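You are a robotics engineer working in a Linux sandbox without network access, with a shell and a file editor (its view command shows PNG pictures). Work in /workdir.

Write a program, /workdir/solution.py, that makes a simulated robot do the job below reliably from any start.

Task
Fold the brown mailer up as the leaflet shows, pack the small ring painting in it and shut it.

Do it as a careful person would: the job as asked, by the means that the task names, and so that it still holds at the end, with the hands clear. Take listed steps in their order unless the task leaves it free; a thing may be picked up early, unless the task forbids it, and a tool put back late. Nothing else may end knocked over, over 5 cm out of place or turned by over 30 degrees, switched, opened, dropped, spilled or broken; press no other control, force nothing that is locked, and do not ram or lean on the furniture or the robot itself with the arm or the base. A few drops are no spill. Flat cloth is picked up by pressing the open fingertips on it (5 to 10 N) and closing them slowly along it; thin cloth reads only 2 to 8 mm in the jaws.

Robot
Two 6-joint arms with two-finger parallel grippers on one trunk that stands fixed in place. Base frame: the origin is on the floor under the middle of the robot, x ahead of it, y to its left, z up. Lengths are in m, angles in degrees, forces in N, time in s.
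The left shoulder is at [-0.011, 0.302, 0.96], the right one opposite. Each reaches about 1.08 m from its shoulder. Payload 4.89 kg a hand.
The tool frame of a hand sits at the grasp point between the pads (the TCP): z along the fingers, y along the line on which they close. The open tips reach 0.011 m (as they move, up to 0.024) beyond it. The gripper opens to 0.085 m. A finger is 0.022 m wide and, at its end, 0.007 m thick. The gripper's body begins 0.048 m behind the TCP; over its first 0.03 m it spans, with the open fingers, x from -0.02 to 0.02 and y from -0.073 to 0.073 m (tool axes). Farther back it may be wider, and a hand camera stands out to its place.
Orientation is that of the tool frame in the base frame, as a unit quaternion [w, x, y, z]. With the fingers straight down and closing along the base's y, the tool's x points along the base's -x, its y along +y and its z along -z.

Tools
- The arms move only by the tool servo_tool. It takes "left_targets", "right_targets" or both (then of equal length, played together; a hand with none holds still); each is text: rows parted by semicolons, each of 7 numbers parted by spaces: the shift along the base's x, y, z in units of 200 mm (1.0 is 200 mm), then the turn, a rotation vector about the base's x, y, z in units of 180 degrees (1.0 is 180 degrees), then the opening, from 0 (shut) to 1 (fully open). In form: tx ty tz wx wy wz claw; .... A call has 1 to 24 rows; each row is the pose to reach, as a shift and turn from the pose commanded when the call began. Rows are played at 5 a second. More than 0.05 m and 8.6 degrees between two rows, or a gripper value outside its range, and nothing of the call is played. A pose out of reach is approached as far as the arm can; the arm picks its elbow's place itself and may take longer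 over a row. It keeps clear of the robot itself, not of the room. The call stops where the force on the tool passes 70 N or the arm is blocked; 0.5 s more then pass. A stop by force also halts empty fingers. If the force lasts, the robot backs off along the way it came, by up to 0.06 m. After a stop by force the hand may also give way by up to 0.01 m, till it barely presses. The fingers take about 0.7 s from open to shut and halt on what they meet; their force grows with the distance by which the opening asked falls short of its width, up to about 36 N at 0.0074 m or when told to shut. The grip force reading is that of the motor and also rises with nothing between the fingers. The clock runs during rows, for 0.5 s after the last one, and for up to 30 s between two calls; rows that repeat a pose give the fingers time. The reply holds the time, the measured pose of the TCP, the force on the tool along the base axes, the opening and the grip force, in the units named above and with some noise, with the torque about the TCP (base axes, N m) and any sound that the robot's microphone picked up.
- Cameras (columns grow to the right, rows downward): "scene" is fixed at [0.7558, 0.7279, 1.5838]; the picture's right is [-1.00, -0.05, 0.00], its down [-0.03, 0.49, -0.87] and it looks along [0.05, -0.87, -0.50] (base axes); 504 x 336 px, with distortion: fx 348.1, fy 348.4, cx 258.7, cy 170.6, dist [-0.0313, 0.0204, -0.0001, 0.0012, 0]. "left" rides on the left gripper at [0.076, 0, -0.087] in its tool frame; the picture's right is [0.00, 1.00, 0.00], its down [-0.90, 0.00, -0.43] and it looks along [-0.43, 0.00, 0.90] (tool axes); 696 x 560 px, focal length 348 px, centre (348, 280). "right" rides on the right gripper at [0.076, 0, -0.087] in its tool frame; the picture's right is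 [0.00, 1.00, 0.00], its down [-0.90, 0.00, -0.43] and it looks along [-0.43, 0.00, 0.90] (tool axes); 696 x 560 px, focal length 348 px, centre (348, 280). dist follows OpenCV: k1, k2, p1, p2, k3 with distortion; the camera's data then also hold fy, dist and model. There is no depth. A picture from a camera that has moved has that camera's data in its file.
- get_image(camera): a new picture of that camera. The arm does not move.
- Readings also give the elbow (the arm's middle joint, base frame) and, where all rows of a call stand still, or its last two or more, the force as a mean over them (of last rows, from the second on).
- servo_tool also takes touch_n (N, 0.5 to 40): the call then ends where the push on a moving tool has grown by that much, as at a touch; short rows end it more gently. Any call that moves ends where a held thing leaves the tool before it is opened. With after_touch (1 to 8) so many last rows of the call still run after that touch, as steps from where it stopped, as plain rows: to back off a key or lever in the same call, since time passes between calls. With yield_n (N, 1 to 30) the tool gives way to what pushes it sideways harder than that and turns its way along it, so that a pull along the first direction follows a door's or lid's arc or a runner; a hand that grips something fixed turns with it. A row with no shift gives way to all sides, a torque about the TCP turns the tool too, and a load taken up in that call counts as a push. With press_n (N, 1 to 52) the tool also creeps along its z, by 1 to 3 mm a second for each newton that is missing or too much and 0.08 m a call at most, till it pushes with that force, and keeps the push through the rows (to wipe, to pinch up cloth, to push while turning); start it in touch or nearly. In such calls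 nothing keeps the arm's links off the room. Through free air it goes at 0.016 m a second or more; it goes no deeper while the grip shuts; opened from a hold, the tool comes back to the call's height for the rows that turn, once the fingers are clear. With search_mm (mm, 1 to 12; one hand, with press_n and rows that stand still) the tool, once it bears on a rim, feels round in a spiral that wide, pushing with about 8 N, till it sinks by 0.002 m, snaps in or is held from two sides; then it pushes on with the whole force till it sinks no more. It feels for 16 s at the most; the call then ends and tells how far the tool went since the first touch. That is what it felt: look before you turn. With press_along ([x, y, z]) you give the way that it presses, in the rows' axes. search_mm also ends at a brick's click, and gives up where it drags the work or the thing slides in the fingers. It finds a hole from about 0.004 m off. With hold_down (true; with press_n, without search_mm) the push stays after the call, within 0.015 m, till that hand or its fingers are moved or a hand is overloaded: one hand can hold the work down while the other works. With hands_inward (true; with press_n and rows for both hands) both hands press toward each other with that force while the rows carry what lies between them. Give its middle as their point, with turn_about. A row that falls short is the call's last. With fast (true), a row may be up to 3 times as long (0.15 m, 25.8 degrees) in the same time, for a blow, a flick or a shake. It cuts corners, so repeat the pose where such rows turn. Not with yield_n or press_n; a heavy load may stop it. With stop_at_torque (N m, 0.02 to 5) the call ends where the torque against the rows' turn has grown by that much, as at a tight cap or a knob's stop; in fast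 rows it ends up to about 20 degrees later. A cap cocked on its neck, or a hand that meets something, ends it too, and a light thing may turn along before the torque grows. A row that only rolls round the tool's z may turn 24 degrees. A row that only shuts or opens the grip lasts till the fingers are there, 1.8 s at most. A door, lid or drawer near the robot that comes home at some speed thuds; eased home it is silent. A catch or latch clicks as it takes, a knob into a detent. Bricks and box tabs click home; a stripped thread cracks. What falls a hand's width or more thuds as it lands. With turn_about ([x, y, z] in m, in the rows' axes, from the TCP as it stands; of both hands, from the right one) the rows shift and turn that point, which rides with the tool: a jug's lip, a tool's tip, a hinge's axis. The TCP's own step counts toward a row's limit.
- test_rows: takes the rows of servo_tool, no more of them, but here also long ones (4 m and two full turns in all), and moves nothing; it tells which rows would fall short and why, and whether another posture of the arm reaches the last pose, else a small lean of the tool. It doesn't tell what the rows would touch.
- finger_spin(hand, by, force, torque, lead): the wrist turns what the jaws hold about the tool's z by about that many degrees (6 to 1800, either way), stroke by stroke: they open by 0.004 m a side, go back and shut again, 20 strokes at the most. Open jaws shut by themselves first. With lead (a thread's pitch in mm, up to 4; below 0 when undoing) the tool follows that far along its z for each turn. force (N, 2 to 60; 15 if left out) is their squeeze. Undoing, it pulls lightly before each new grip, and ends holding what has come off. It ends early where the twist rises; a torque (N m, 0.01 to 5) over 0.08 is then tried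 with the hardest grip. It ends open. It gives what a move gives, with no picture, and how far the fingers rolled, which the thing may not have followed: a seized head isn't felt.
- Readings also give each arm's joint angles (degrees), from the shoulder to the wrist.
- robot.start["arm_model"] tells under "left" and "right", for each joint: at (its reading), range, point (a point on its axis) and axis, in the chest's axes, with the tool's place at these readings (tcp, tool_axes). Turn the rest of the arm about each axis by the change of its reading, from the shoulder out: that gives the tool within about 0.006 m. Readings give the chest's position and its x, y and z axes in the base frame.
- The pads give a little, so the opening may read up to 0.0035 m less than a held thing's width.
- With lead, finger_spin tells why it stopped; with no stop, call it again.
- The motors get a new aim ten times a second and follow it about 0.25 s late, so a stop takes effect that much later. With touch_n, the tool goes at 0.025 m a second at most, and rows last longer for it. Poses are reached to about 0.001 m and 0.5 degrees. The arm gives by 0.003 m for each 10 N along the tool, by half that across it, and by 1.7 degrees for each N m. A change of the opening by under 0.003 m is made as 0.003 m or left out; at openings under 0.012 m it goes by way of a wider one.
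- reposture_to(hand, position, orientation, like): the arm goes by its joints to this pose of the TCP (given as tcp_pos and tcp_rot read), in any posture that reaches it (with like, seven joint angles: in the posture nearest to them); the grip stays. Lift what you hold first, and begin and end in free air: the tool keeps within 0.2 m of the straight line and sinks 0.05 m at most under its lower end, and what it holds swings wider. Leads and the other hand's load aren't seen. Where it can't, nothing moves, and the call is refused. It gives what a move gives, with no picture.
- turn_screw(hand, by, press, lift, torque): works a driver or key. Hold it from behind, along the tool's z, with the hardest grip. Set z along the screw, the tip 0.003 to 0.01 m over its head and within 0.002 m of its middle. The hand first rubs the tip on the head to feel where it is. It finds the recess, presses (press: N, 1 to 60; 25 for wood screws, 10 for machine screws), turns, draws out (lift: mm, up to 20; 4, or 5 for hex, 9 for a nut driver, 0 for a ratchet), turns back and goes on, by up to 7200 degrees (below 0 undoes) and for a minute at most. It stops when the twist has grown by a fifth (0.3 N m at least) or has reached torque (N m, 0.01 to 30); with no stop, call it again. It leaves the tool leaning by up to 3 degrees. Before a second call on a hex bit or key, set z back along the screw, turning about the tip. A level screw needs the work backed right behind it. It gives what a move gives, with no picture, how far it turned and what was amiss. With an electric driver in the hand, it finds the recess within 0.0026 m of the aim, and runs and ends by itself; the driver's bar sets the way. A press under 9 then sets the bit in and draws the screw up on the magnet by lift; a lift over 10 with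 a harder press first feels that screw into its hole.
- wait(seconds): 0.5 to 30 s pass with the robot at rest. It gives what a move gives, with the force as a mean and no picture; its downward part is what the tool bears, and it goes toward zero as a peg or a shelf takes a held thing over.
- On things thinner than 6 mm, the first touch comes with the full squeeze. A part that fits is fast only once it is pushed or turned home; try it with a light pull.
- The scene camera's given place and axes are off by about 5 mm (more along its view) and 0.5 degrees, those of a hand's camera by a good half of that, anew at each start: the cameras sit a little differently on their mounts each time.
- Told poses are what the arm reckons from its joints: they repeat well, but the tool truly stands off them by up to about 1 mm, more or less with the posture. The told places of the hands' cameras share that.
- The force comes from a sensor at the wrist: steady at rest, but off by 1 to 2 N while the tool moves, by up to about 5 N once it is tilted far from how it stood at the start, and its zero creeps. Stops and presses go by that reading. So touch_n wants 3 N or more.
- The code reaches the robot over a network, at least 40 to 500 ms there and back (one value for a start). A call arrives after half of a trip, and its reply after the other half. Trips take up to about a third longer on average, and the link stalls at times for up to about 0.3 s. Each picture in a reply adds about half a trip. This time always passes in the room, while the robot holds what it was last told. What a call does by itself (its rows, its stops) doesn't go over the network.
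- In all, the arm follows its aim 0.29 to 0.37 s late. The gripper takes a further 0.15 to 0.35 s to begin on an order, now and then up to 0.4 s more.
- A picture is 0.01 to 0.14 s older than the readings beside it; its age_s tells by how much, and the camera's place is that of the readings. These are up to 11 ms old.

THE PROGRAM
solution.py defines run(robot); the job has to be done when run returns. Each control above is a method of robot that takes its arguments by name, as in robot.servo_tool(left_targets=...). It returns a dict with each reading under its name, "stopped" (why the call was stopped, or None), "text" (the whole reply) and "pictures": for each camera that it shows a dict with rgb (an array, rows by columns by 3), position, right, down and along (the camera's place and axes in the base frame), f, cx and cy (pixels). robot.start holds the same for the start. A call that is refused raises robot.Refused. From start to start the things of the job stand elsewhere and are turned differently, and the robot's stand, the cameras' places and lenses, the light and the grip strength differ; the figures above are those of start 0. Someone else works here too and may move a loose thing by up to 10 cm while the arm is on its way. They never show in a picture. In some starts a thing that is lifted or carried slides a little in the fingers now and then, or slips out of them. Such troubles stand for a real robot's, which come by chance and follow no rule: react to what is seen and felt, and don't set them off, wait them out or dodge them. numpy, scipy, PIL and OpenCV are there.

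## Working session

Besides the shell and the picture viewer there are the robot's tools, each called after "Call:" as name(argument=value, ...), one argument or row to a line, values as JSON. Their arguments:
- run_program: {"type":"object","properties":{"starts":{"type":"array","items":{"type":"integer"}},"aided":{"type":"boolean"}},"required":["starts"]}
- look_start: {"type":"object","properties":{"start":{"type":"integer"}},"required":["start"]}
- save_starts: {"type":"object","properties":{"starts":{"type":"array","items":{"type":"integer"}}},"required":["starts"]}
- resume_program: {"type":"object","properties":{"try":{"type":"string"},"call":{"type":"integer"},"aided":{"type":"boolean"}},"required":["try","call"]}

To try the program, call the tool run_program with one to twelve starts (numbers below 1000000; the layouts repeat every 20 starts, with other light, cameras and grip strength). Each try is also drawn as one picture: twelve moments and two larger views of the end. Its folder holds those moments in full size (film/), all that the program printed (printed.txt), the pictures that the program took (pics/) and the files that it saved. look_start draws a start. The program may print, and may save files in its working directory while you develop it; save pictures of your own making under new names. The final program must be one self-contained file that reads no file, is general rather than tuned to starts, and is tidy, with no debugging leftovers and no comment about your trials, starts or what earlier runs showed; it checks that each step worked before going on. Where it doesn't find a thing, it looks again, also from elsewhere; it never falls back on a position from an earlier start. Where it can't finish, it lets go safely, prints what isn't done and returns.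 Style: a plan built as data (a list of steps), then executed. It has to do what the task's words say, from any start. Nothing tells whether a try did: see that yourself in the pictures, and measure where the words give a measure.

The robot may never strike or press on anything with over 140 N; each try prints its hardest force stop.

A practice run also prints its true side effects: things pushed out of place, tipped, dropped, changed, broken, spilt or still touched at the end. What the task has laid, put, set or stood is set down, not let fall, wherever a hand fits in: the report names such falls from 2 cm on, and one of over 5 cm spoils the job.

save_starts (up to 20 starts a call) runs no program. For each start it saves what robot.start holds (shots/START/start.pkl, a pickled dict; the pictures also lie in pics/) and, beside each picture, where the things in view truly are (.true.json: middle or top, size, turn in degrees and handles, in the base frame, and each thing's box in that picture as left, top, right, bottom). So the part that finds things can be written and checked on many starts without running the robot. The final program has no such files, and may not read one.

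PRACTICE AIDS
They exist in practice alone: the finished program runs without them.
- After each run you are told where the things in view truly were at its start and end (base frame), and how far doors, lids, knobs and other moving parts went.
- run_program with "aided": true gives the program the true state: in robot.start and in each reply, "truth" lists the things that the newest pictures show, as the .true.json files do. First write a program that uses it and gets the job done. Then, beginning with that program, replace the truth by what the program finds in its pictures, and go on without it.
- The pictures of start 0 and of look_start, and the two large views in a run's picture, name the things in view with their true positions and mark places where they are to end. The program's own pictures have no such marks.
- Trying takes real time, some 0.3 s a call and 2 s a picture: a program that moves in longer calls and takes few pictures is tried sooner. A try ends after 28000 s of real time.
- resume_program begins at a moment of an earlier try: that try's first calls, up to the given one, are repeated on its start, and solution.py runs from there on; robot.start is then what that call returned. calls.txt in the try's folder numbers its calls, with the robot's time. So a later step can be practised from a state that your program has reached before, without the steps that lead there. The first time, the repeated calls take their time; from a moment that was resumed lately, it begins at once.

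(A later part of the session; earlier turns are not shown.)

```bash
cd /workdir && cat src/30_model.py src/40_sight.py
```

```text
# ---------------------------------------------------------------- the mailer

# The flat blank in mm: u runs along the base, v toward the lid. Side +1 lies at +u, side -1 at -u.
CARD = 3.0
BASE_U, BASE_V, WALL = 93.2, 61.5, 53.0
LID_U, LID_HINGE_V, FLAP_HINGE_V = 82.0, 114.5, 234.0
BLANK_MIDDLE = np.array([0.0, 58.0, 0.0])


def mirrored(half):
    return half + [(-u, v) for u, v in reversed(half)]


def make_panels():
    """name -> (parent, point on the hinge, hinge axis, outline); a positive angle folds inward."""
    notch = [(10.5 * cosd(a), -114.5 + 10.5 * sind(a)) for a in (0, 30, 60, 85)]
    flap_corner = [(56 + 22 * cosd(a), 259.3 + 22 * sind(a)) for a in (0, 22, 45, 68, 90)]
    panels = {
        "base": (None, None, None, mirrored([(BASE_U, -BASE_V), (BASE_U, BASE_V)])),
        "front": ("base", (0, -BASE_V), (-1, 0), mirrored(notch[::-1] + [(90, -114.5), (90, -BASE_V)])),
        "back": ("base", (0, BASE_V), (1, 0), mirrored([(90, BASE_V), (90, LID_HINGE_V)])),
        "lid": ("back", (0, LID_HINGE_V), (1, 0), mirrored([(LID_U, LID_HINGE_V), (LID_U, FLAP_HINGE_V)])),
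        "flap": ("lid", (0, FLAP_HINGE_V), (1, 0), mirrored([(78, FLAP_HINGE_V)] + flap_corner)),
    }
    ear = [(90, 64.3), (144, 64.3), (147.8, 68.5), (147.8, 96.8), (123.5, 110.3), (90, 112.4)]
    sides = {
        "front ear": ("front", 90, [(u, -v) for u, v in reversed(ear)]),
        "back ear": ("back", 90, ear),
        "outer": ("base", BASE_U, [(BASE_U, -63.3), (146.2, -63.3), (146.2, 63.3), (BASE_U, 63.3)]),
        "top": ("outer", 146.2, [(146.2, -59), (153.1, -58.7), (153.1, 58.7), (146.2, 59)]),
        "inner": ("top", 153.1, [(153.1, -58.7), (205, -55.8), (205, 55.8), (153.1, 58.7)]),
        "wing": ("lid", LID_U, [(LID_U, 117.5), (90, 119), (101, 127.5), (112, 141), (126.7, 167.5),
                                (126.7, 212), (LID_U, 228)]),
    }
    for side in (1, -1):
        for name, (parent, hinge_u, outline) in sides.items():
            parent = (parent, side) if parent in sides else parent
            panels[name, side] = (parent, (side * hinge_u, 0), (0, -side),
                                  [(side * u, v) for u, v in outline][::side])
    return panels


PANELS = make_panels()


def fold(angles):
    """name -> (rotation, shift) that takes flat coordinates (z from the underside) to folded ones."""
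    placed = {"base": (np.eye(3), np.zeros(3))}
    for name, (parent, point, axis, _) in PANELS.items():
        if parent is not None:
            turn, shift = placed[parent]
            pivot, own = np.array([*point, CARD / 2]), turning([*axis, 0], angles.get(name, 0.0))
            placed[name] = turn @ own, turn @ (pivot - own @ pivot) + shift
    return placed



def cover(outline, step):
    """Points inside and round a polygon, about `step` apart."""
    corners = np.array(outline, np.float32)
    grid = itertools.product(*[np.arange(low + step / 2, high, step)
                               for low, high in zip(corners.min(axis=0), corners.max(axis=0))])
    inside = [p for p in grid if cv2.pointPolygonTest(corners, (float(p[0]), float(p[1])), False) > 0]
    return np.vstack([np.reshape(inside, (-1, 2)), along_outline(outline, step)[0]])


def along_outline(outline, step):
    """Points round a polygon, about `step` apart, and the way the outline runs at each."""
    points, ways = [], []
    for a, b in zip(np.array(outline), np.roll(outline, -1, axis=0)):
        count = int(np.ceil(np.linalg.norm(b - a) / step))
        points += [a + (b - a) * (i + 0.5) / count for i in range(count)]
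        ways += [unit(b - a)] * count
    return np.array(points), np.array(ways)


def at_height(points, height):
    return np.c_[points, np.full(len(points), height)]


CARD_COVER = {name: at_height(cover(panel[3], 16), CARD / 2) for name, panel in PANELS.items()}


def card_points(folds):
    """Points that cover the mailer, in its own frame."""
    return np.vstack([CARD_COVER[name] @ turn.T + shift for name, (turn, shift) in fold(folds).items()])


# ---------------------------------------------------------------- sight

PAINTING_LENGTH, PAINTING_HEIGHT, PAINTING_THICKNESS = 127.0, 89.0, 17.0
HOLDER_SEAT = 11.5      # mm from the counter to the lower edge of the painting in its holder


class View:
    """One picture of a hand's camera. `hand.mount` corrects the camera's told place (mm) and axes (degrees)."""

    def __init__(self, picture, hand):
        self.told_place = np.array(picture["position"])
        self.told_axes = np.column_stack([picture["right"], picture["down"], picture["along"]])
        self.focal, self.centre, self.hand = picture["f"], np.array([picture["cx"], picture["cy"]]) - 0.5, hand
        rgb = cv2.GaussianBlur(picture["rgb"].astype(np.float32), (0, 0), 0.7) + 3
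        self.tint = cv2.GaussianBlur(np.log(rgb[..., 0] / rgb[..., 2]), (0, 0), 0.7)
        self.light = rgb.mean(axis=2)
        self.seen = self.beside_robot(hand)
        self.light /= np.percentile(self.light[self.seen], 93)

    def camera(self):
        mount = self.hand.mount
        return (self.told_place + MM * self.told_axes @ mount[:3],
                self.told_axes @ from_rotvec(np.radians(mount[3:])))

    def project(self, points):
        place, axes = self.camera()
        local = (points - place) @ axes
        return self.centre + self.focal * local[:, :2] / np.maximum(local[:, 2:], 0.01)

    def on_level(self, pixels, height):
        """Where the rays through these pixels meet a level plane; rays that miss it end far away."""
        place, axes = self.camera()
        rays = at_height((pixels - self.centre) / self.focal, 1.0) @ axes.T
        return place + rays * (height - place[2]) / np.minimum(rays[:, 2:], -0.05)

    def beside_robot(self, hand):
        """The part of the picture that neither the hand's own fingers nor the other arm hide."""
        hidden = np.zeros(self.light.shape, np.uint8)
        place, axes, _ = hand.measured(0)
        half, tip = hand.width / 2, tip_reach(hand.width)
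        blocks = [((-19, 19), (-24, 24), (-65, -53))]
        for side in (1, -1):
            blocks += [((-11, 11), side * np.array([half, half + 8]), (tip - 20, tip)),
                       ((-11, 11), side * np.array([half, half + 13]), (tip - 46, tip - 20)),
                       ((-16, 16), side * np.array([0.8 * half, half + 30]), (-65, tip - 46)),
                       ((-19, 19), side * np.array([0.55 * half, half + 30]), (-65, tip - 58))]
        for block in blocks:
            corners = self.project(place + MM * np.array(list(itertools.product(*block))) @ axes.T)
            cv2.fillConvexPoly(hidden, cv2.convexHull(corners.astype(np.int32)), 1)
        other = hand.other
        place, axes, _ = other.measured(0)
        fingers = finger_balls(other.width)
        centres = np.vstack([other.arm.body(other.joints), place + MM * fingers[:, :3] @ axes.T])
        depths = (centres - self.told_place) @ self.told_axes[:, 2] / MM
        for pixel, depth, radius in zip(self.project(centres), depths, np.r_[BODY_RADII, fingers[:, 3]]):
            if depth > 1.5 * radius:
                cv2.circle(hidden, tuple(int(x) for x in pixel), int(1.2 * self.focal * radius / depth), 1, -1)
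        return cv2.dilate(hidden, np.ones((17, 17), np.uint8)) == 0

    def over_counter(self, edge):
        rows, columns = np.indices(self.light.shape)
        ground = self.on_level(np.c_[columns.ravel(), rows.ravel()], edge.origin[2])
        return (edge.to_local(ground)[:, 1] > 2).reshape(self.light.shape)


def sample(image, pixels):
    """The image's values at these pixels; zero outside it."""
    pixels = np.asarray(pixels)
    return ndimage.map_coordinates(image, [pixels[..., 1], pixels[..., 0]], output=np.float32, order=1)


def soft(value, threshold, width):
    """-1 well below the threshold, 1 well above it."""
    return np.clip((value - threshold) / width, -1, 1)


def card_tint(view):
    """How brown the card is in this camera: the browner of the two kinds of bright pixels."""
    tints = view.tint[view.seen & (view.light > 0.45)]
    split = np.percentile(tints, [50, 99]).mean()
    for _ in range(10):
        brown = np.median(tints[tints > split])
        split = (brown + np.median(tints[tints <= split])) / 2
    return brown


def card_evidence(view, edge):
    """1 where the picture shows card, -1 where it shows something else, 0 where it shows nothing."""
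    brown = soft(view.tint, view.hand.brown - 0.19, 0.07)
    lit = np.minimum(brown, soft(view.light, 0.36, 0.06))
    return view.seen * (lit if edge is None else np.where(view.over_counter(edge), brown, lit))


def painting_evidence(view, edge):
    """The same for the painting, the darkest thing on the counter. Its wooden holder hides part of it."""
    dark = -soft(view.light, 0.37, 0.05)
    return view.seen * np.where(view.over_counter(edge), dark, np.minimum(dark, 0)) * (view.tint < view.hand.brown - 0.1)


def counter_evidence(view):
    """The same for the counter's pale top."""
    return view.seen * np.minimum(-soft(view.tint, view.hand.brown - 0.19, 0.07), soft(view.light, 0.62, 0.06))


def find_edges(view, evidence, pixels, normals, reach):
    """How far along each outward normal the thing's edge lies; NaN where the picture shows none."""
    steps = np.arange(-reach - 4, reach + 4.1, 0.5)
    lines = pixels[:, None] + steps[:, None] * normals[:, None]
    drop = np.r_[np.ones(8), 0, -np.ones(8)] / 8
    score = ndimage.correlate1d(sample(evidence, lines), drop)[:, 8:-8] - 0.2 * np.abs(steps[8:-8]) / reach
    best = score.argmax(axis=1)
    slope = np.abs(np.gradient(sample(view.light, lines), axis=1))
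    near = best[:, None] + np.arange(3, 14)
    weights = np.take_along_axis(slope, near, axis=1) ** 3 + 1e-12
    return np.where(score.max(axis=1) > 1.15, (weights * steps[near]).sum(axis=1) / weights.sum(axis=1), np.nan)


class Shape:
    """A thing made of flat parts. A state (mm, degrees) holds x, y, z, yaw and the angles that `arrange` uses."""

    def __init__(self, outlines, thickness, arrange):
        self.arrange, self.faces, self.rims = arrange, {}, {}
        for name, outline in outlines.items():
            below, above = at_height(outline, 0.0), at_height(outline, thickness)
            walls = [np.array([below[i - 1], below[i], above[i], above[i - 1]]) for i in range(len(outline))]
            self.faces[name] = [below, above] + (walls if thickness > CARD else [])
            points, ways = zip(*[along_outline(face, 5) for face in self.faces[name]])
            self.rims[name] = np.vstack(points), np.vstack(ways)

    def placed(self, state):
        frame = frame_of(state)
        return {name: (MM * frame.axes @ turn, frame.to_base(shift))
                for name, (turn, shift) in self.arrange(state).items()}

    def rim(self, state):
        """Points along all edges of the shape, and for each a point a little farther along its edge."""
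        parts = [(*self.rims[name], turn, shift) for name, (turn, shift) in self.placed(state).items()]
        return (np.vstack([points @ turn.T + shift for points, _, turn, shift in parts]),
                np.vstack([(points + ways) @ turn.T + shift for points, ways, turn, shift in parts]))

    def mask(self, view, state, scale=1.0):
        faces = [face @ turn.T + shift for name, (turn, shift) in self.placed(state).items()
                 for face in self.faces[name]]
        pixels = np.clip((view.project(np.vstack(faces)) + 0.5) * scale - 0.5, -2e4, 2e4)
        mask = np.zeros([int(size * scale) for size in view.light.shape], np.uint8)
        for polygon in np.split((16 * pixels).astype(np.int32), np.cumsum([len(face) for face in faces])[:-1]):
            cv2.fillPoly(mask, [polygon], 1, shift=4)
        return mask

    def silhouette(self, view, state):
        """Which points of the rim bound the shape in the picture, their pixels and their outward normals."""
        pixels, ahead = (view.project(points) for points in self.rim(state))
        ways = ahead - pixels
        lengths = np.linalg.norm(ways, axis=1, keepdims=True)
        normals = ways[:, ::-1] * [1, -1] / np.maximum(lengths, 1e-9)
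        mask = self.mask(view, state, 3)
        free = [np.max([sample(mask, 3 * (pixels + side * way * normals) + 1) for way in (0.9, 3, 6)], axis=0) < 0.5
                for side in (1, -1)]
        normals *= np.where(free[0], 1, -1)[:, None]
        shown = sample(view.seen.astype(np.uint8), pixels + 4 * normals) > 0.9
        chosen = np.flatnonzero((free[0] != free[1]) & shown & (lengths[:, 0] > 0.25))
        return chosen, pixels[chosen], normals[chosen]

    def match(self, view, evidence, guesses, keys):
        """The state, near the best of the guesses, that covers most of the evidence."""
        half, quarter = (cv2.resize(evidence.astype(np.float32), None, fx=scale, fy=scale,
                                    interpolation=cv2.INTER_AREA) for scale in (0.5, 0.25))

        def score(state):
            return float((half * self.mask(view, state, 0.5)).sum())

        def slide(state):
            covered = cv2.matchTemplate(np.pad(quarter, 30), self.mask(view, state, 0.25).astype(np.float32),
                                        cv2.TM_CCORR)
            middle = self.rim(state)[0].mean(axis=0)
            pixel = view.project(middle[None]) + 4 * (np.array(cv2.minMaxLoc(covered)[3]) - 30)
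            shift = (view.on_level(pixel, middle[2])[0] - middle) / MM
            return {**state, "x": state["x"] + shift[0], "y": state["y"] + shift[1]}

        def climb(state):
            best = score(state)
            for step in (16, 8, 4):
                gained = True
                while gained:
                    gained = False
                    for key, way in itertools.product(keys, (step, -step)):
                        trial = {**state, key: state[key] + (way / 2 if key == "yaw" else way)}
                        value = score(trial)
                        if value > best:
                            state, best, gained = trial, value, True
            return state

        return max(map(climb, sorted(map(slide, guesses), key=score)[-4:]), key=score)

    def fit(self, shown, state, spreads, mount=None, reaches=(10, 5, 3, 3)):
        """Move the state's values named in `spreads` till the silhouette lies on the edges in the pictures.

        `shown` holds pairs of a view and its evidence. A camera's `mount`, if given, is corrected too.
        Returns the state and the share of the silhouette that lies on an edge.
        """
        keys = list(spreads)
        start = np.r_[[state[key] for key in keys], [] if mount is None else np.zeros(6)]
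        spread = np.r_[list(spreads.values()), [] if mount is None else [3, 3, 3, 0.3, 0.3, 0.3]]

        def at(values):
            if mount is not None:
                mount[:] = values[len(keys):]
            return {**state, **dict(zip(keys, values))}

        def misses(values):
            points = self.rim(at(values))[0]
            return np.concatenate([((view.project(points[chosen]) - goals) * normals).sum(axis=1)
                                   for view, chosen, goals, normals in found])

        values = start if mount is None else np.r_[start[:len(keys)], mount]
        for reach in reaches:
            found, count = [], 0
            for view, evidence in shown:
                chosen, pixels, normals = self.silhouette(view, at(values))
                offsets = find_edges(view, evidence, pixels, normals, reach)
                good, count = np.isfinite(offsets), count + len(chosen)
                found.append((view, chosen[good], (pixels + offsets[:, None] * normals)[good], normals[good]))
            miss = misses(values)
            slopes = np.array([(misses(values + 0.1 * nudge) - miss) / 0.1 for nudge in np.eye(len(values))]).T
            change = np.zeros(len(values))
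            for _ in range(8):
                weighted = slopes.T / (1 + ((miss + slopes @ change) / (0.25 * reach)) ** 2)
                change = -np.linalg.solve(weighted @ slopes + np.diag(spread ** -2.0),
                                          weighted @ miss + (values - start) / spread ** 2)
            values = values + change
        share = (np.abs(misses(values)) < 1.5).sum() / max(count, 40 * len(shown))
        return at(values), share


def frame_of(state):
    return Frame(MM * np.array([state["x"], state["y"], state["z"]]), state["yaw"])


def state_of(frame, angles):
    return {**dict(zip("xyz", frame.origin / MM)), "yaw": frame.yaw, **angles}


def lean_painting(state):
    """The painting stands on the frame's u axis, `lean` degrees from lying flat toward +v."""
    turn = turning([1, 0, 0], state["lean"])
    return {"painting": (turn, turn @ [0, 0, -PAINTING_THICKNESS / 2])}


MAILER = Shape({name: panel[3] for name, panel in PANELS.items()}, CARD, fold)
PAINTING = Shape({"painting": mirrored([(PAINTING_LENGTH / 2, 0), (PAINTING_LENGTH / 2, PAINTING_HEIGHT)])},
                 PAINTING_THICKNESS, lean_painting)


def blobs(evidence, opening=5):
    """The pixels of each connected patch of evidence, the largest first."""
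    patches = cv2.morphologyEx((evidence > 0).astype(np.uint8), cv2.MORPH_OPEN, np.ones((opening, opening)))
    count, labels, stats, _ = cv2.connectedComponentsWithStats(patches)
    return [np.argwhere(labels == label)[:, ::-1]
            for label in sorted(range(1, count), key=lambda label: -stats[label, cv2.CC_STAT_AREA])[:4]]


def guesses_on(view, pixels, state, middle, yaws):
    """States at these yaws that put the shape's point `middle` (in its own frame) on the middle of a patch."""
    spot = np.median(view.on_level(pixels, MM * (state["z"] + middle[2])), axis=0) / MM
    return [{**state, "yaw": yaw, **dict(zip("xy", spot - turning(UP, yaw) @ middle))} for yaw in yaws]


def find_blank(view):
    """The flat blank on a counter of unknown height, and the share of its outline that fits."""
    evidence = card_evidence(view, None)
    guesses = [guess for pixels in blobs(evidence)[:1] for drop in range(250, 650, 50)
               for guess in guesses_on(view, pixels, {"z": view.told_place[2] / MM - drop},
                                       BLANK_MIDDLE, range(0, 360, 15))]
    if not guesses:
        return None, 0.0
    state = MAILER.match(view, evidence, guesses, ("x", "y", "z", "yaw"))
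    return MAILER.fit([(view, evidence)], state, dict(x=50, y=50, z=50, yaw=20), reaches=(14, 10, 5, 3, 3))


def find_painting(views, edge):
    """The painting standing in its holder, and the share of its outline that fits."""
    shown = [(view, painting_evidence(view, edge)) for view in views]
    standing = {"z": edge.origin[2] / MM + HOLDER_SEAT, "lean": 90.0}
    found = [(None, 0.0)]
    for view, evidence in shown:
        for pixels in blobs(evidence * view.over_counter(edge)):
            if 300 < len(pixels) < 60000:
                guesses = guesses_on(view, pixels, standing, UP * PAINTING_HEIGHT / 2, range(0, 180, 15))
                state = PAINTING.match(view, evidence, guesses, ("x", "y", "yaw"))
                found.append(PAINTING.fit(shown, state, dict(x=20, y=20, yaw=15)))
    return max(found, key=lambda pair: pair[1])


def find_counter_edge(views, height, foot, rough=None):
    """The frame of the counter's front edge (near a `rough` one), its origin across from `foot`; or None."""
    points = []
    for view in views:
        evidence = counter_evidence(view)
        rise = np.dstack(np.gradient(cv2.GaussianBlur(evidence.astype(np.float32), (0, 0), 3))[::-1])
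        top = (evidence > 0).astype(np.uint8)
        pixels = np.argwhere(top > cv2.erode(top, np.ones((3, 3))))[::2, ::-1]
        normals = -rise[pixels[:, 1], pixels[:, 0]]
        normals /= np.linalg.norm(normals, axis=1, keepdims=True) + 1e-9
        beyond = sample(view.light, pixels + 22 * normals)
        offsets = find_edges(view, evidence, pixels, normals, 2)
        good = np.isfinite(offsets) & (beyond > 0) & (beyond < 0.4)
        points += list(view.on_level((pixels + offsets[:, None] * normals)[good], height))
    points = np.array([(p - foot)[:2] / MM for p in points if rough is None or abs(rough.to_local(p)[1]) < 50])
    if len(points) < 60:
        return None
    votes = [(np.histogram(points @ heading(way)[:2], bins=np.arange(0, 1500, 8))[0], way) for way in range(360)]
    counts, way = max(votes, key=lambda vote: vote[0].max())
    inward, depth = heading(way)[:2], 8 * counts.argmax() + 4
    for band in (10, 5, 3, 2):
        near = points[np.abs(points @ inward - depth) < band]
        if len(near) < 40:
            return None
        normal = np.linalg.svd(near - near.mean(axis=0), full_matrices=False)[2][1]
        inward = normal * np.sign(normal @ inward)
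        depth = near.mean(axis=0) @ inward
    return Frame([*(foot[:2] + MM * depth * inward), height], bearing(inward) - 90)


class Ground:
    """A map of the counter's top that tells where other things lie."""

    CELL = 10.0     # mm
    CORNER = np.array([-700.0, 0.0])

    def __init__(self, edge, views, blank):
        """A shadow or a tall thing hides a cell in some views only, so the views vote."""
        self.edge = edge
        cells = np.moveaxis(np.indices((190, 55)), 0, -1) * self.CELL + self.CORNER
        places = edge.to_base(at_height(cells.reshape(-1, 2), 0.0))
        votes = np.zeros(len(places))
        for view in views:
            free = 1 - cv2.dilate(MAILER.mask(view, blank), np.ones((15, 15), np.uint8))
            votes += sample(cv2.blur(counter_evidence(view), (7, 7)) * free, view.project(places))
        taken = (votes.reshape(cells.shape[:2]) < -0.1) & (cells[..., 1] > 15)
        self.gaps = self.CELL * (ndimage.distance_transform_edt(~ndimage.binary_opening(taken, np.ones((3, 3)))) - 0.5)

    def gap(self, points):
        """The least distance (mm) from these points, seen from above, to anything else on the counter."""
        cells = (self.edge.to_local(points)[:, :2] - self.CORNER) / self.CELL
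        return ndimage.map_coordinates(self.gaps, cells.T, order=1, mode="nearest").min()
```

```bash
cd /workdir && cat src/50_poses.py src/60_job.py src/70_moving.py
```

```text
# ---------------------------------------------------------------- poses of the hands

ENDS = {"front": -1, "back": 1}
WALL_OVERFOLD, EAR_OVERFOLD, WING_OVERFOLD = 166.0, 145.0, 150.0    # card springs back by about 70 degrees
PAINTING_LEAN = (-41.0, 72.0)   # v of its lower edge, and its angle, when it leans on the front wall


def dipping(way, pitch):
    """The unit vector that points `pitch` degrees below the level direction `way`."""
    return way * cosd(pitch) - UP * sind(pitch)


def vantage(target, azimuth, slant, span):
    """The camera `span` mm from the target, which it sees above the open fingers."""
    inward = -heading(azimuth)
    axes = tool_axes(dipping(inward, 108 - slant), -inward)
    return target - MM * span * dipping(inward, 90 - slant) - axes @ CAMERA_PLACE, axes, FULL_OPEN


def pinch(box, panel, folds, spot, way, camera, lift=0.0):
    """The pads on both faces of a panel. The tips' `spot` and the fingers' `way` are given on the flat blank."""
    turn, shift = fold(folds)[panel]
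    axes = box.axes @ turn @ tool_axes(heading(way), camera * heading(way + 90))
    return tip_pose(box.to_base(turn @ [*spot, CARD / 2] + shift + lift * UP), axes)


def ear_pinch(box, wall, angle):
    """The ear on side +1 is the handle by which a wall is folded. It is bent back to keep the hand off the floor."""
    end, ear = ENDS[wall], (f"{wall} ear", 1)
    folds = {wall: angle, ear: np.interp(angle, (110, 165), (0, -28))}
    return pinch(box, ear, folds, (116, 85 * end), 180 + 30 * end, end, lift=1.0)


def floor_hold(box, side, height):
    """The shut fingers over the box's floor, leaning away from `side`, where the other hand works."""
    return tip_pose(box.at(-38 * side, -10, height), tool_axes(dipping(side * box.u, 70), -side * box.u))


def sweep(hinge, radius, angle, pitch, gap):
    """Where the shut fingertips, dipping by `pitch`, push an upright tab that has turned in by `angle`."""
    along, normal = np.array([cosd(angle), -sind(angle)]), np.array([sind(angle), cosd(angle)])
    stand_off = CARD / 2 + gap + PAD_HALF_WIDTH * abs(normal[1]) + TIP_THICKNESS * sind(pitch) * normal[0]
    return hinge + radius * along + stand_off * normal


def ear_push(box, side, end, angle, gap=0.0):
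    u, v = sweep((90, BASE_V + 1), 42, angle, 42, gap)
    return tip_pose(box.at(side * u, end * v, 13), tool_axes(dipping(-side * box.u, 42), -box.v))


def side_pose(box, side, u, height, pitch, opening=0.0):
    """At a side wall, with the pad's end of the lower, or outer, finger at `u` and `height`."""
    inward = -side * box.u
    middle = box.at(side * u, -8, height) + MM * opening / 2 * dipping(inward, pitch - 90)
    return tip_pose(middle, tool_axes(dipping(inward, pitch), -box.v), opening)


def side_roll(box, side):
    """From under the side panel: raise the outer wall, then tip the hand till the inner wall hangs in the box."""
    poses = [side_pose(box, side, u, -20, 0) for u in (230, 193)]
    for angle in range(0, 91, 9):
        # Lifted far from its crease, the panel does not tip the box up.
        radius, under = max(40, 100 - 0.75 * angle), CARD / 2 + TIP_THICKNESS * cosd(angle)
        poses.append(side_pose(box, side, BASE_U + radius * cosd(angle) + under * sind(angle),
                               CARD / 2 + radius * sind(angle) - under * cosd(angle), 0))
    poses += [side_pose(box, side, 95, 38, 0, opening) for opening in (15, 30, 45)]
    return poses + [side_pose(box, side, 95, 38, pitch, 45) for pitch in np.arange(7.5, 91, 7.5)]


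def side_squeeze(box, side):
    """Shut the fingers on the double wall while they sink along it."""
    stages = ((37, 15), (30, 11), (24, 9), (19, 9), (14, 9.5), (9, 10), (5, 10))
    return [side_pose(box, side, 95, height, 90, opening) for opening, height in stages for _ in range(2)]


def painting_grip(middle, along, up, tilt, opening=0.0):
    """The pads on the painting's faces near its top; the hand leans by `tilt` toward the end that `along` points to."""
    axes = tool_axes(-up * cosd(tilt) - along * sind(tilt), up * sind(tilt) - along * cosd(tilt))
    return opened(tip_pose(middle + MM * (min(38, tilt) * along + 27 * up), axes, PAINTING_THICKNESS), opening)


def leaning_grip(box, side, v, angle, lift, tilt, opening=0.0):
    """That grip when the painting's lower edge is `lift` mm over the floor at `v` and it leans to the front."""
    up, face = dipping(-box.v, -angle), dipping(box.v, angle - 90)
    middle = box.at(0, v, CARD + lift) + MM * (PAINTING_HEIGHT * up + PAINTING_THICKNESS * face) / 2
    return painting_grip(middle, side * box.u, up, tilt, opening)


def painting_descent(box, side):
    """The painting's upper edge rests on one pad and slides down it while the hand comes upright."""
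    poses = []
    for v, angle, pitch, opening, overlap in ((44, 45, 48, 21, 17), (46, 40, 57, 29, 14), (48, 34, 67, 37, 11),
                                              (50, 28, 76, 45, 9), (52, 22, 83, 52, 7), (53, 17, 87, 57, 5),
                                              (58, 12, 90, 62, 2)):
        edge = box.at(0, v, CARD) + MM * PAINTING_HEIGHT * dipping(-box.v, -angle)
        fingers, across = dipping(box.v, pitch), dipping(box.v, pitch - 90)
        poses.append(tip_pose(edge + MM * (overlap * fingers + opening / 2 * across),
                              tool_axes(fingers, -side * box.u), opening))
    return poses


UPRIGHT = {"front": 90.0, "back": 90.0}
WING_STYLES = {1: (25, 45), -1: (10, 15)}   # side -> the holding hand's lean and the pushing hand's dip


def lid_hold(box, side):
    """The upright lid held from above, leaning away from the wing on `side`."""
    return pinch(box, "lid", UPRIGHT, (-15 * side, 223), -90 + side * WING_STYLES[side][0], -side)


def wing_push(box, side, angle, gap=0.0):
    pitch = WING_STYLES[side][1]
    u, v = sweep((LID_U, BASE_V), 31, angle, pitch, gap)
    return tip_pose(box.at(side * u, v, 120), tool_axes(dipping(-side * box.u, pitch), -box.v))


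def tray_hold(box):
    return pinch(box, "front", UPRIGHT, (-42, -93), 60, 1)


def flap_pinch(box, lid, flap):
    return pinch(box, "flap", {**UPRIGHT, "lid": lid, "flap": flap}, (0, FLAP_HINGE_V + 10), -90, 1)


def roof_points(box, lid, flap):
    """Where the rear fingertip meets the lid, and the front one the flap, from outside."""
    placed = fold({**UPRIGHT, "lid": lid, "flap": flap})
    return [box.to_base(placed[name][0] @ [0, FLAP_HINGE_V + way, 0] + placed[name][1])
            for name, way in (("lid", -46), ("flap", 28))]


def roof_pose(box, lid, flap):
    """The open fingers astride the flap's crease: their opening sets the flap's angle, their place the lid's."""
    rear, front = roof_points(box, lid, flap)
    return tip_pose((rear + front) / 2, tool_axes(cross(box.u, front - rear), box.u),
                    np.linalg.norm(rear - front) / MM)


def one_finger(box, point, finger, pitch, opening):
    """The rear (-1) or front (+1) fingertip on `point`, the hand dipping toward the front."""
    return tip_pose(point - finger * MM * opening / 2 * dipping(-box.v, pitch - 90),
                    tool_axes(dipping(-box.v, pitch), box.u), opening)


def lid_tuck(box):
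    """Catch the flap, bend it under the lid and bring the lid down till the flap is behind the front wall."""
    caught = [one_finger(box, roof_points(box, lid, flap)[1] + MM * gap * dipping(box.v, -55), 1, pitch, 70)
              for lid, flap, pitch, gap in ((0, 55, 66, 25), (0, 55, 66, 2), (14, 62, 62, 0))]
    bent = [roof_pose(box, *angles) for angles in
            ((22, 75), (24, 90), (25, 105), (26, 122), (45, 122), (65, 122), (77, 120))]
    freed = [one_finger(box, roof_points(box, 77, 90)[0], -1, *stage) for stage in ((98, 54), (90, 70))]
    return caught + bent + freed


# ---------------------------------------------------------------- what the robot knows

class Job:
    """The hands, and what the right hand's camera has shown of the mailer, the painting and the counter."""

    def __init__(self, robot):
        self.robot, self.room = robot, Room()
        self.left, self.right = Hand(robot, "left", self.room), Hand(robot, "right", self.room)
        self.left.other, self.right.other = self.right, self.left
        self.box, self.folds = None, {}
        self.painting, self.packed = None, None
        self.ground, self.first_views, self.height_felt = None, None, False
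        self.stations = {}

    @property
    def edge(self):
        return self.room.edge

    def note_mailer(self, state):
        self.box, self.folds = frame_of(state), {name: state[name] for name in PANELS if name in state}
        self.room.things["mailer"] = self.box.to_base(card_points(self.folds))

    def note_painting(self, state):
        self.painting = state
        self.room.things["painting"] = PAINTING.rim(state)[0][::3]

    def picture(self, hand):
        return View(self.robot.get_image(camera=hand.name)["pictures"][hand.name], hand)

    def view_of(self, target, azimuth=-90, span=430):
        """A picture of the target, from as near to this azimuth (from the counter's edge) as the arm gets."""
        for turn, slant in sorted(itertools.product(range(-120, 121, 15), (18, 30, 42)),
                                  key=lambda option: abs(option[0]) + 3 * option[1]):
            pose = vantage(target, self.edge.yaw + azimuth + turn, slant, span)
            if self.right.room_at([pose], self.left.joints, in_air=True) > 5 and self.right.route(pose):
                self.right.travel(pose, settle=1)
                self.left.busy = self.right.busy = False
                return self.picture(self.right)
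        raise Trouble("the right hand's camera cannot get a view")

    def recognise(self, view, hoped):
        """The mailer's state in the picture, with or without the folds `hoped` for; None if it does not show."""
        return None

    def look(self, hoped=None):
        """Find the mailer anew, from elsewhere and farther off if need be."""
        middle = self.room.things["mailer"].mean(axis=0)
        for azimuth, span in ((-90, 430), (-45, 430), (-135, 430), (-90, 560)):
            state = self.recognise(self.view_of(middle, azimuth, span), hoped or {})
            if state:
                return self.note_mailer(state)
        raise Trouble("the mailer is not to be seen")

    def look_for_painting(self):
        """Find the painting in its holder, near where it was seen or else along the counter."""
        spots = [self.edge.at(along, 150) + MM * self.edge.to_local(self.box.origin)[0] * self.edge.u
                 for along in (-350, 350, -550, 550)]
        for spot in spots:
            for _ in range(2):
                spot = frame_of(self.painting).at(0, 0, 40) if self.painting else spot
                self.painting, share = find_painting([self.view_of(spot, azimuth, 380) for azimuth in (-90, 0)],
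                                                     self.edge)
                if share > 0.25:
                    return self.note_painting(self.painting)
                if share < 0.1:
                    self.painting = None
                    break
        raise Trouble("the painting is not to be seen")

    def confirm(self, hand, thing="mailer"):
        """Glance at the mailer before a hand closes in: it has to lie where it was seen."""
        return None


# ---------------------------------------------------------------- finding things and moving the mailer about

WORK_DEPTH = 70.0   # mm from the counter's edge to the mailer's middle: a finger then fits under its near side
PRESSED_TIP = 2.2   # mm above the counter that a fingertip reads when it presses on the flat card
SPOTS = [("front", (45, -88)), ("front", (116, -85)), ("base", (182, -28)), ("base", (182, 28)),
         ("back", (120, 86)), ("lid", (103, 190)), ("flap", (45, 256)), ("flap", (0, 256))]


def glimpse_blank(job):
    """The first sight of the blank and the counter's edge; the hand turns and tips till it has both."""
    hand, view = job.right, View(job.robot.start["pictures"]["right"], job.right)
    start = hand.pose
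    for tip, turn in ((0, 0), (20, 0), (20, 45), (20, -45), (35, 0), (0, 0)):
        if tip or turn or hand.pose is not start:
            hand.move((start[0], turning(UP, turn) @ turning([0, -1, 0], tip) @ start[1], FULL_OPEN), settle=1)
            view = job.picture(hand)
        hand.brown = card_tint(view)
        state, share = find_blank(view)
        job.room.edge = find_counter_edge([view], MM * state["z"], job.left.arm.base) if share > 0.6 else None
        if job.edge:
            return job.note_mailer(state)
    raise Trouble("no flat mailer is to be seen on the counter")


def adjust_camera(job, height=None):
    """Correct the camera's mount so that all first views agree on the blank, at this height if it is known."""
    views, state = job.first_views
    spreads = dict(x=20, y=20, yaw=5, **({"z": 20} if height is None else {}))
    state, share = MAILER.fit([(view, card_evidence(view, job.edge)) for view in views],
                              state if height is None else {**state, "z": height / MM}, spreads, job.right.mount)
    if share < 0.7:
        raise Trouble("the pictures disagree on where the mailer lies")
    above = [view for view in views if job.edge.to_local(view.told_place)[1] > -30] or views
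    edge = find_counter_edge(above, MM * state["z"], job.left.arm.base, job.edge) or job.edge
    job.room.edge = Frame([*edge.origin[:2], MM * state["z"]], edge.yaw)
    job.first_views = views, state


def survey(job):
    """Look the counter over, from several sides."""
    job.right.mount[:] = 0
    if job.box is None:
        glimpse_blank(job)
    else:
        job.look()
    middle = job.box.to_base(BLANK_MIDDLE)
    views = [job.view_of(middle + MM * along * job.edge.u, azimuth)
             for along, azimuth in ((0, 0), (200, -90), (-220, -90), (0, -180))]
    job.first_views = views, state_of(job.box, {})
    adjust_camera(job)
    job.note_mailer(job.first_views[1])
    job.ground = Ground(job.edge, *job.first_views)
    job.painting, share = find_painting(views, job.edge)
    if share > 0.25:
        job.note_painting(job.painting)
    else:
        job.look_for_painting()


def take_hold(job, hand, pose, opening, stand_off, thing="mailer"):
    """Close in along the fingers and grip."""
    ready, thickness = opened(pose, opening), CARD if thing == "mailer" else PAINTING_THICKNESS
    hand.travel(backed(ready, stand_off), settle=1)
    job.confirm(hand, thing)
    hand.approach(ready)
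    hand.grip(0)
    if abs(hand.width - thickness) > 0.5 + thickness / 4:
        raise Trouble(f"the {hand.name} hand's fingers did not find what they were to hold")


def let_go(hand, opening, way):
    """Open the fingers and draw them back."""
    hand.grip(opening)
    hand.move(backed(hand.pose, way))


def press_floor(job, above, force):
    """The right hand's shut fingers come down on the card and press; `above` gives their pose for a height."""
    hand = job.right
    hand.travel(above(150), settle=1)
    job.confirm(hand)
    hand.move(above(75))
    hand.approach(above(14))
    hand.touch(above(-6), 5)
    hand.press(force, hold=True)
    if hand.force[2] < force / 2 or abs(job.box.to_local(hand.tip)[2] - CARD) > 9:
        raise Trouble("the right hand did not come to bear on the card")


def drag_blank(job):
    """Press on the flat blank and draw it to the counter's edge. The press also tells the counter's height."""
    hand, box = job.right, job.box
    station = job.edge.to_local(folding_station(job).to_base(BLANK_MIDDLE))[0]
    way = min((job.edge.at(station + along, WORK_DEPTH) - box.to_base(BLANK_MIDDLE) for along in range(-120, 161, 20)),
              key=lambda way: np.linalg.norm(way) / MM / 4 + crowding(
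                  job, [Frame(box.origin + part * way, box.yaw) for part in np.linspace(0, 1, 8)]))
    spot = max(itertools.product((-40, 0, 40), (0, 30, 90)), key=lambda spot: -abs(job.edge.to_local(
        box.at(*spot) + way)[1] - WORK_DEPTH) - abs(spot[0]) - abs(spot[1] - 30))
    axes = max((tool_axes(dipping(job.edge.v, pitch), heading(job.edge.yaw + side))
                for pitch in (90, 80) for side in (-90, -45, -135, 0)),
               key=lambda axes: min(AMPLE_ROOM, hand.room_at(
                   [tip_pose(box.at(*spot, height), axes) for height in (150, 0)], job.left.joints)))
    press_floor(job, lambda height: tip_pose(box.at(*spot, height), axes), 17)
    height = hand.tip[2]
    hand.press(17, moved(hand.pose, 1.1 * way), hold=True)
    height = min(height, hand.tip[2]) - MM * PRESSED_TIP
    hand.rise(20)
    if not job.height_felt:
        adjust_camera(job, height)
        job.height_felt = True
    job.note_mailer(state_of(Frame([*(box.origin + way)[:2], job.edge.origin[2]], box.yaw), job.folds))
    hand.move(moved(hand.pose, 0.07 * UP))


def crowding(job, frames, folds=None):
    """A cost for how near the mailer comes to other things in these places."""
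    points = card_points(job.folds if folds is None else folds)
    short = [max(0.0, 25 - job.ground.gap(frame.to_base(points))) for frame in frames]
    return 5 * (max(short) + np.mean(short))


def course(job, goal, turn, middle, via=None):
    """The mailer's places on its way to the goal. It turns about its point `middle`: at `via`, or as it goes."""
    stops = [(job.box.to_base(middle), 0)] + ([] if via is None else [(via, 0), (via, turn)])
    stops += [(goal.to_base(middle), turn)]
    frames = [job.box]
    for (first, turned), (last, to_turn) in zip(stops, stops[1:]):
        count = int(np.ceil(max(np.linalg.norm(last - first) / 0.02, abs(to_turn - turned) / 7)))
        frames += [Frame(first + part * (last - first), job.box.yaw + turned + part * (to_turn - turned)).shifted(
            -middle[0], -middle[1]) for part in np.arange(1, count + 1) / max(count, 1)]
    return frames


def blank_grips(job, frames):
    """Ways for the left hand to pinch the overhanging blank, each with its poses for as long as it overhangs."""
    card = card_points({})
    for (panel, (u, v)), side, way, camera in itertools.product(SPOTS, (1, -1), range(0, 360, 15), (1, -1)):
        count = len(list(itertools.takewhile(
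            lambda frame: job.edge.to_local(frame.at(side * u, v))[1] < -22
            and abs(wrap(frame.yaw + way - job.edge.yaw - 90)) < 55, frames)))
        if count > 1:
            poses = [pinch(frame, panel, {}, (side * u, v), way, camera, lift=0.7) for frame in frames[:count]]
            centres = frames[0].to_local(poses[0][0] + MM * GRIPPER_BALLS[:, :3] @ poses[0][1].T)
            if (distance.cdist(centres, card).min(axis=1) - GRIPPER_BALLS[:, 3]).min() > 14:
                yield poses


def wall_grips(job, frames):
    """Ways for the right hand to carry the box along by its front wall."""
    return ([pinch(frame, "front", job.folds, (0, -82), 90, camera, lift=0.5) for frame in frames] for camera in (1, -1))


def stroke(job, goal):
    """Slide the mailer toward the goal, as far as one grip takes it."""
    flat = job.folds.get("front", 0) < 45
    hand, grips, middle = (job.left, blank_grips, BLANK_MIDDLE) if flat else (job.right, wall_grips, np.zeros(3))
    turn, along = wrap(goal.yaw - job.box.yaw), job.edge.to_local(goal.to_base(middle))[0]
    vias = [None] + [job.edge.at(along + u, depth) for u in range(-120, 161, 20)
                     for depth in ([WORK_DEPTH] if flat else [WORK_DEPTH, 50, 130])]
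    courses = [course(job, goal, way, middle, via) for via in vias for way in (turn, turn - np.sign(turn) * 360)]
    for frames in sorted(courses, key=lambda frames: 3 * len(frames) + crowding(job, frames))[:12]:
        best = (0, -np.inf, None)
        for poses in sorted(grips(job, frames), key=len, reverse=True):
            if len(poses) < best[0] or best[:2] >= (len(poses), AMPLE_ROOM):
                break
            rooms = np.minimum.accumulate([min(AMPLE_ROOM, hand.room_at([backed(pose, 90), pose, poses[i - (i > 0)]],
                                                                        hand.other.joints))
                                           for i, pose in enumerate(poses)])
            count = int((rooms > 4).sum())
            best = max(best, (count, rooms[count - 1], poses[:count]), key=lambda option: option[:2])
        if best[0] >= min(4, len(frames)):
            take_hold(job, hand, best[2][0], 32, 90)
            hand.move(*best[2][1:])
            job.note_mailer(state_of(frames[best[0] - 1], job.folds))
            return let_go(hand, 30, 90)
    raise Trouble("no grip is found that would move the mailer on")


def bring(job, goal):
    """Slide the mailer about till it is seen at the goal."""
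    for _ in range(8):
        miss = job.edge.to_local(job.box.origin) - job.edge.to_local(goal.origin)
        if abs(miss[0]) < 20 and abs(miss[1]) < 8 and abs(wrap(job.box.yaw - goal.yaw)) < 4:
            return
        if not job.folds and job.edge.to_local(job.box.to_base(BLANK_MIDDLE))[1] > WORK_DEPTH + 30:
            drag_blank(job)
        else:
            stroke(job, goal)
        job.look()
    raise Trouble("the mailer does not get to where it is needed")


def room_for(job, tasks):
    """The least room that the tasks leave: each is a hand, its poses, and the pose of the other hand meanwhile."""
    room = AMPLE_ROOM + 6
    for hand, poses, other in tasks:
        beside = None if other is None else hand.other.arm.solve(other)
        room = min(room, hand.room_at(poses, beside))
    return room


def folding_station(job, side=1):
    """Where the tray is folded: at the counter's edge, with this side toward the robot."""
    def station(along, side):
        return Frame(job.edge.at(along, WORK_DEPTH), job.edge.yaw - 90 * side)

    def merit(along):
        box = station(along, 1)
        tasks = [(job.left, [backed(ear_pinch(box, wall, angle), way) for angle, way in
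                             ((0, 70), (0, 0), (70, 0), (WALL_OVERFOLD, 0), (86, 60))], None) for wall in ENDS]
        for near in (1, -1):
            box = station(along, near)
            hold = floor_hold(box, near, CARD)
            tasks += [(job.right, [floor_hold(box, near, 150), hold], None),
                      (job.left, [ear_push(box, near, end, 90) for end in (1, -1)], hold),
                      (job.left, side_roll(box, near)[::4], hold)]
        return (10 * room_for(job, tasks) - crowding(job, [station(along, 1)], {})
                - crowding(job, [Frame(box.origin, yaw) for yaw in range(0, 360, 20)], UPRIGHT) / 3)

    if "folding" not in job.stations:
        here = job.edge.to_local(job.box.origin)[0]
        job.stations["folding"] = max(here + np.arange(-300, 301, 20), key=lambda u: merit(u) - abs(u - here) / 20)
    return station(job.stations["folding"], side)


def turned_station(job):
    return folding_station(job, -1)


def closing_station(job):
    """Where the box is packed and shut: there both hands reach its lid, and the painting can be brought in."""
    def merit(box):
        flap = [flap_pinch(box, 0, 0), flap_pinch(box, -18, 104)]
        tasks = [(job.right, flap, None), (job.left, [backed(tray_hold(box), 60), tray_hold(box)], None),
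                 (job.right, lid_tuck(box)[::2], None)]
        for side in (1, -1):
            holder, hold = job.left if side > 0 else job.right, lid_hold(box, side)
            tasks += [(holder, [backed(hold, 80), hold], None),
                      (holder.other, [wing_push(box, side, 0, 50), wing_push(box, side, WING_OVERFOLD)], hold)]
        room = room_for(job, tasks)
        if room > 0:
            room = min(room, laying_side(job, box)[0], standing_side(job, box, hand, tilt)[0])
        return (10 * room - crowding(job, [box]) - abs(wrap(box.yaw - job.edge.yaw - 60)) / 3
                + job.edge.to_local(box.origin)[1])

    if "closing" not in job.stations:
        hand, tilt, _ = painting_pick(job)
        places = itertools.product(range(-120, 211, 30), (WORK_DEPTH, 50), range(30, 91, 15))
        job.stations["closing"] = max((Frame(job.edge.at(job.stations["folding"] + along, depth), job.edge.yaw + turn)
                                       for along, depth, turn in places), key=merit)
    return job.stations["closing"]
```

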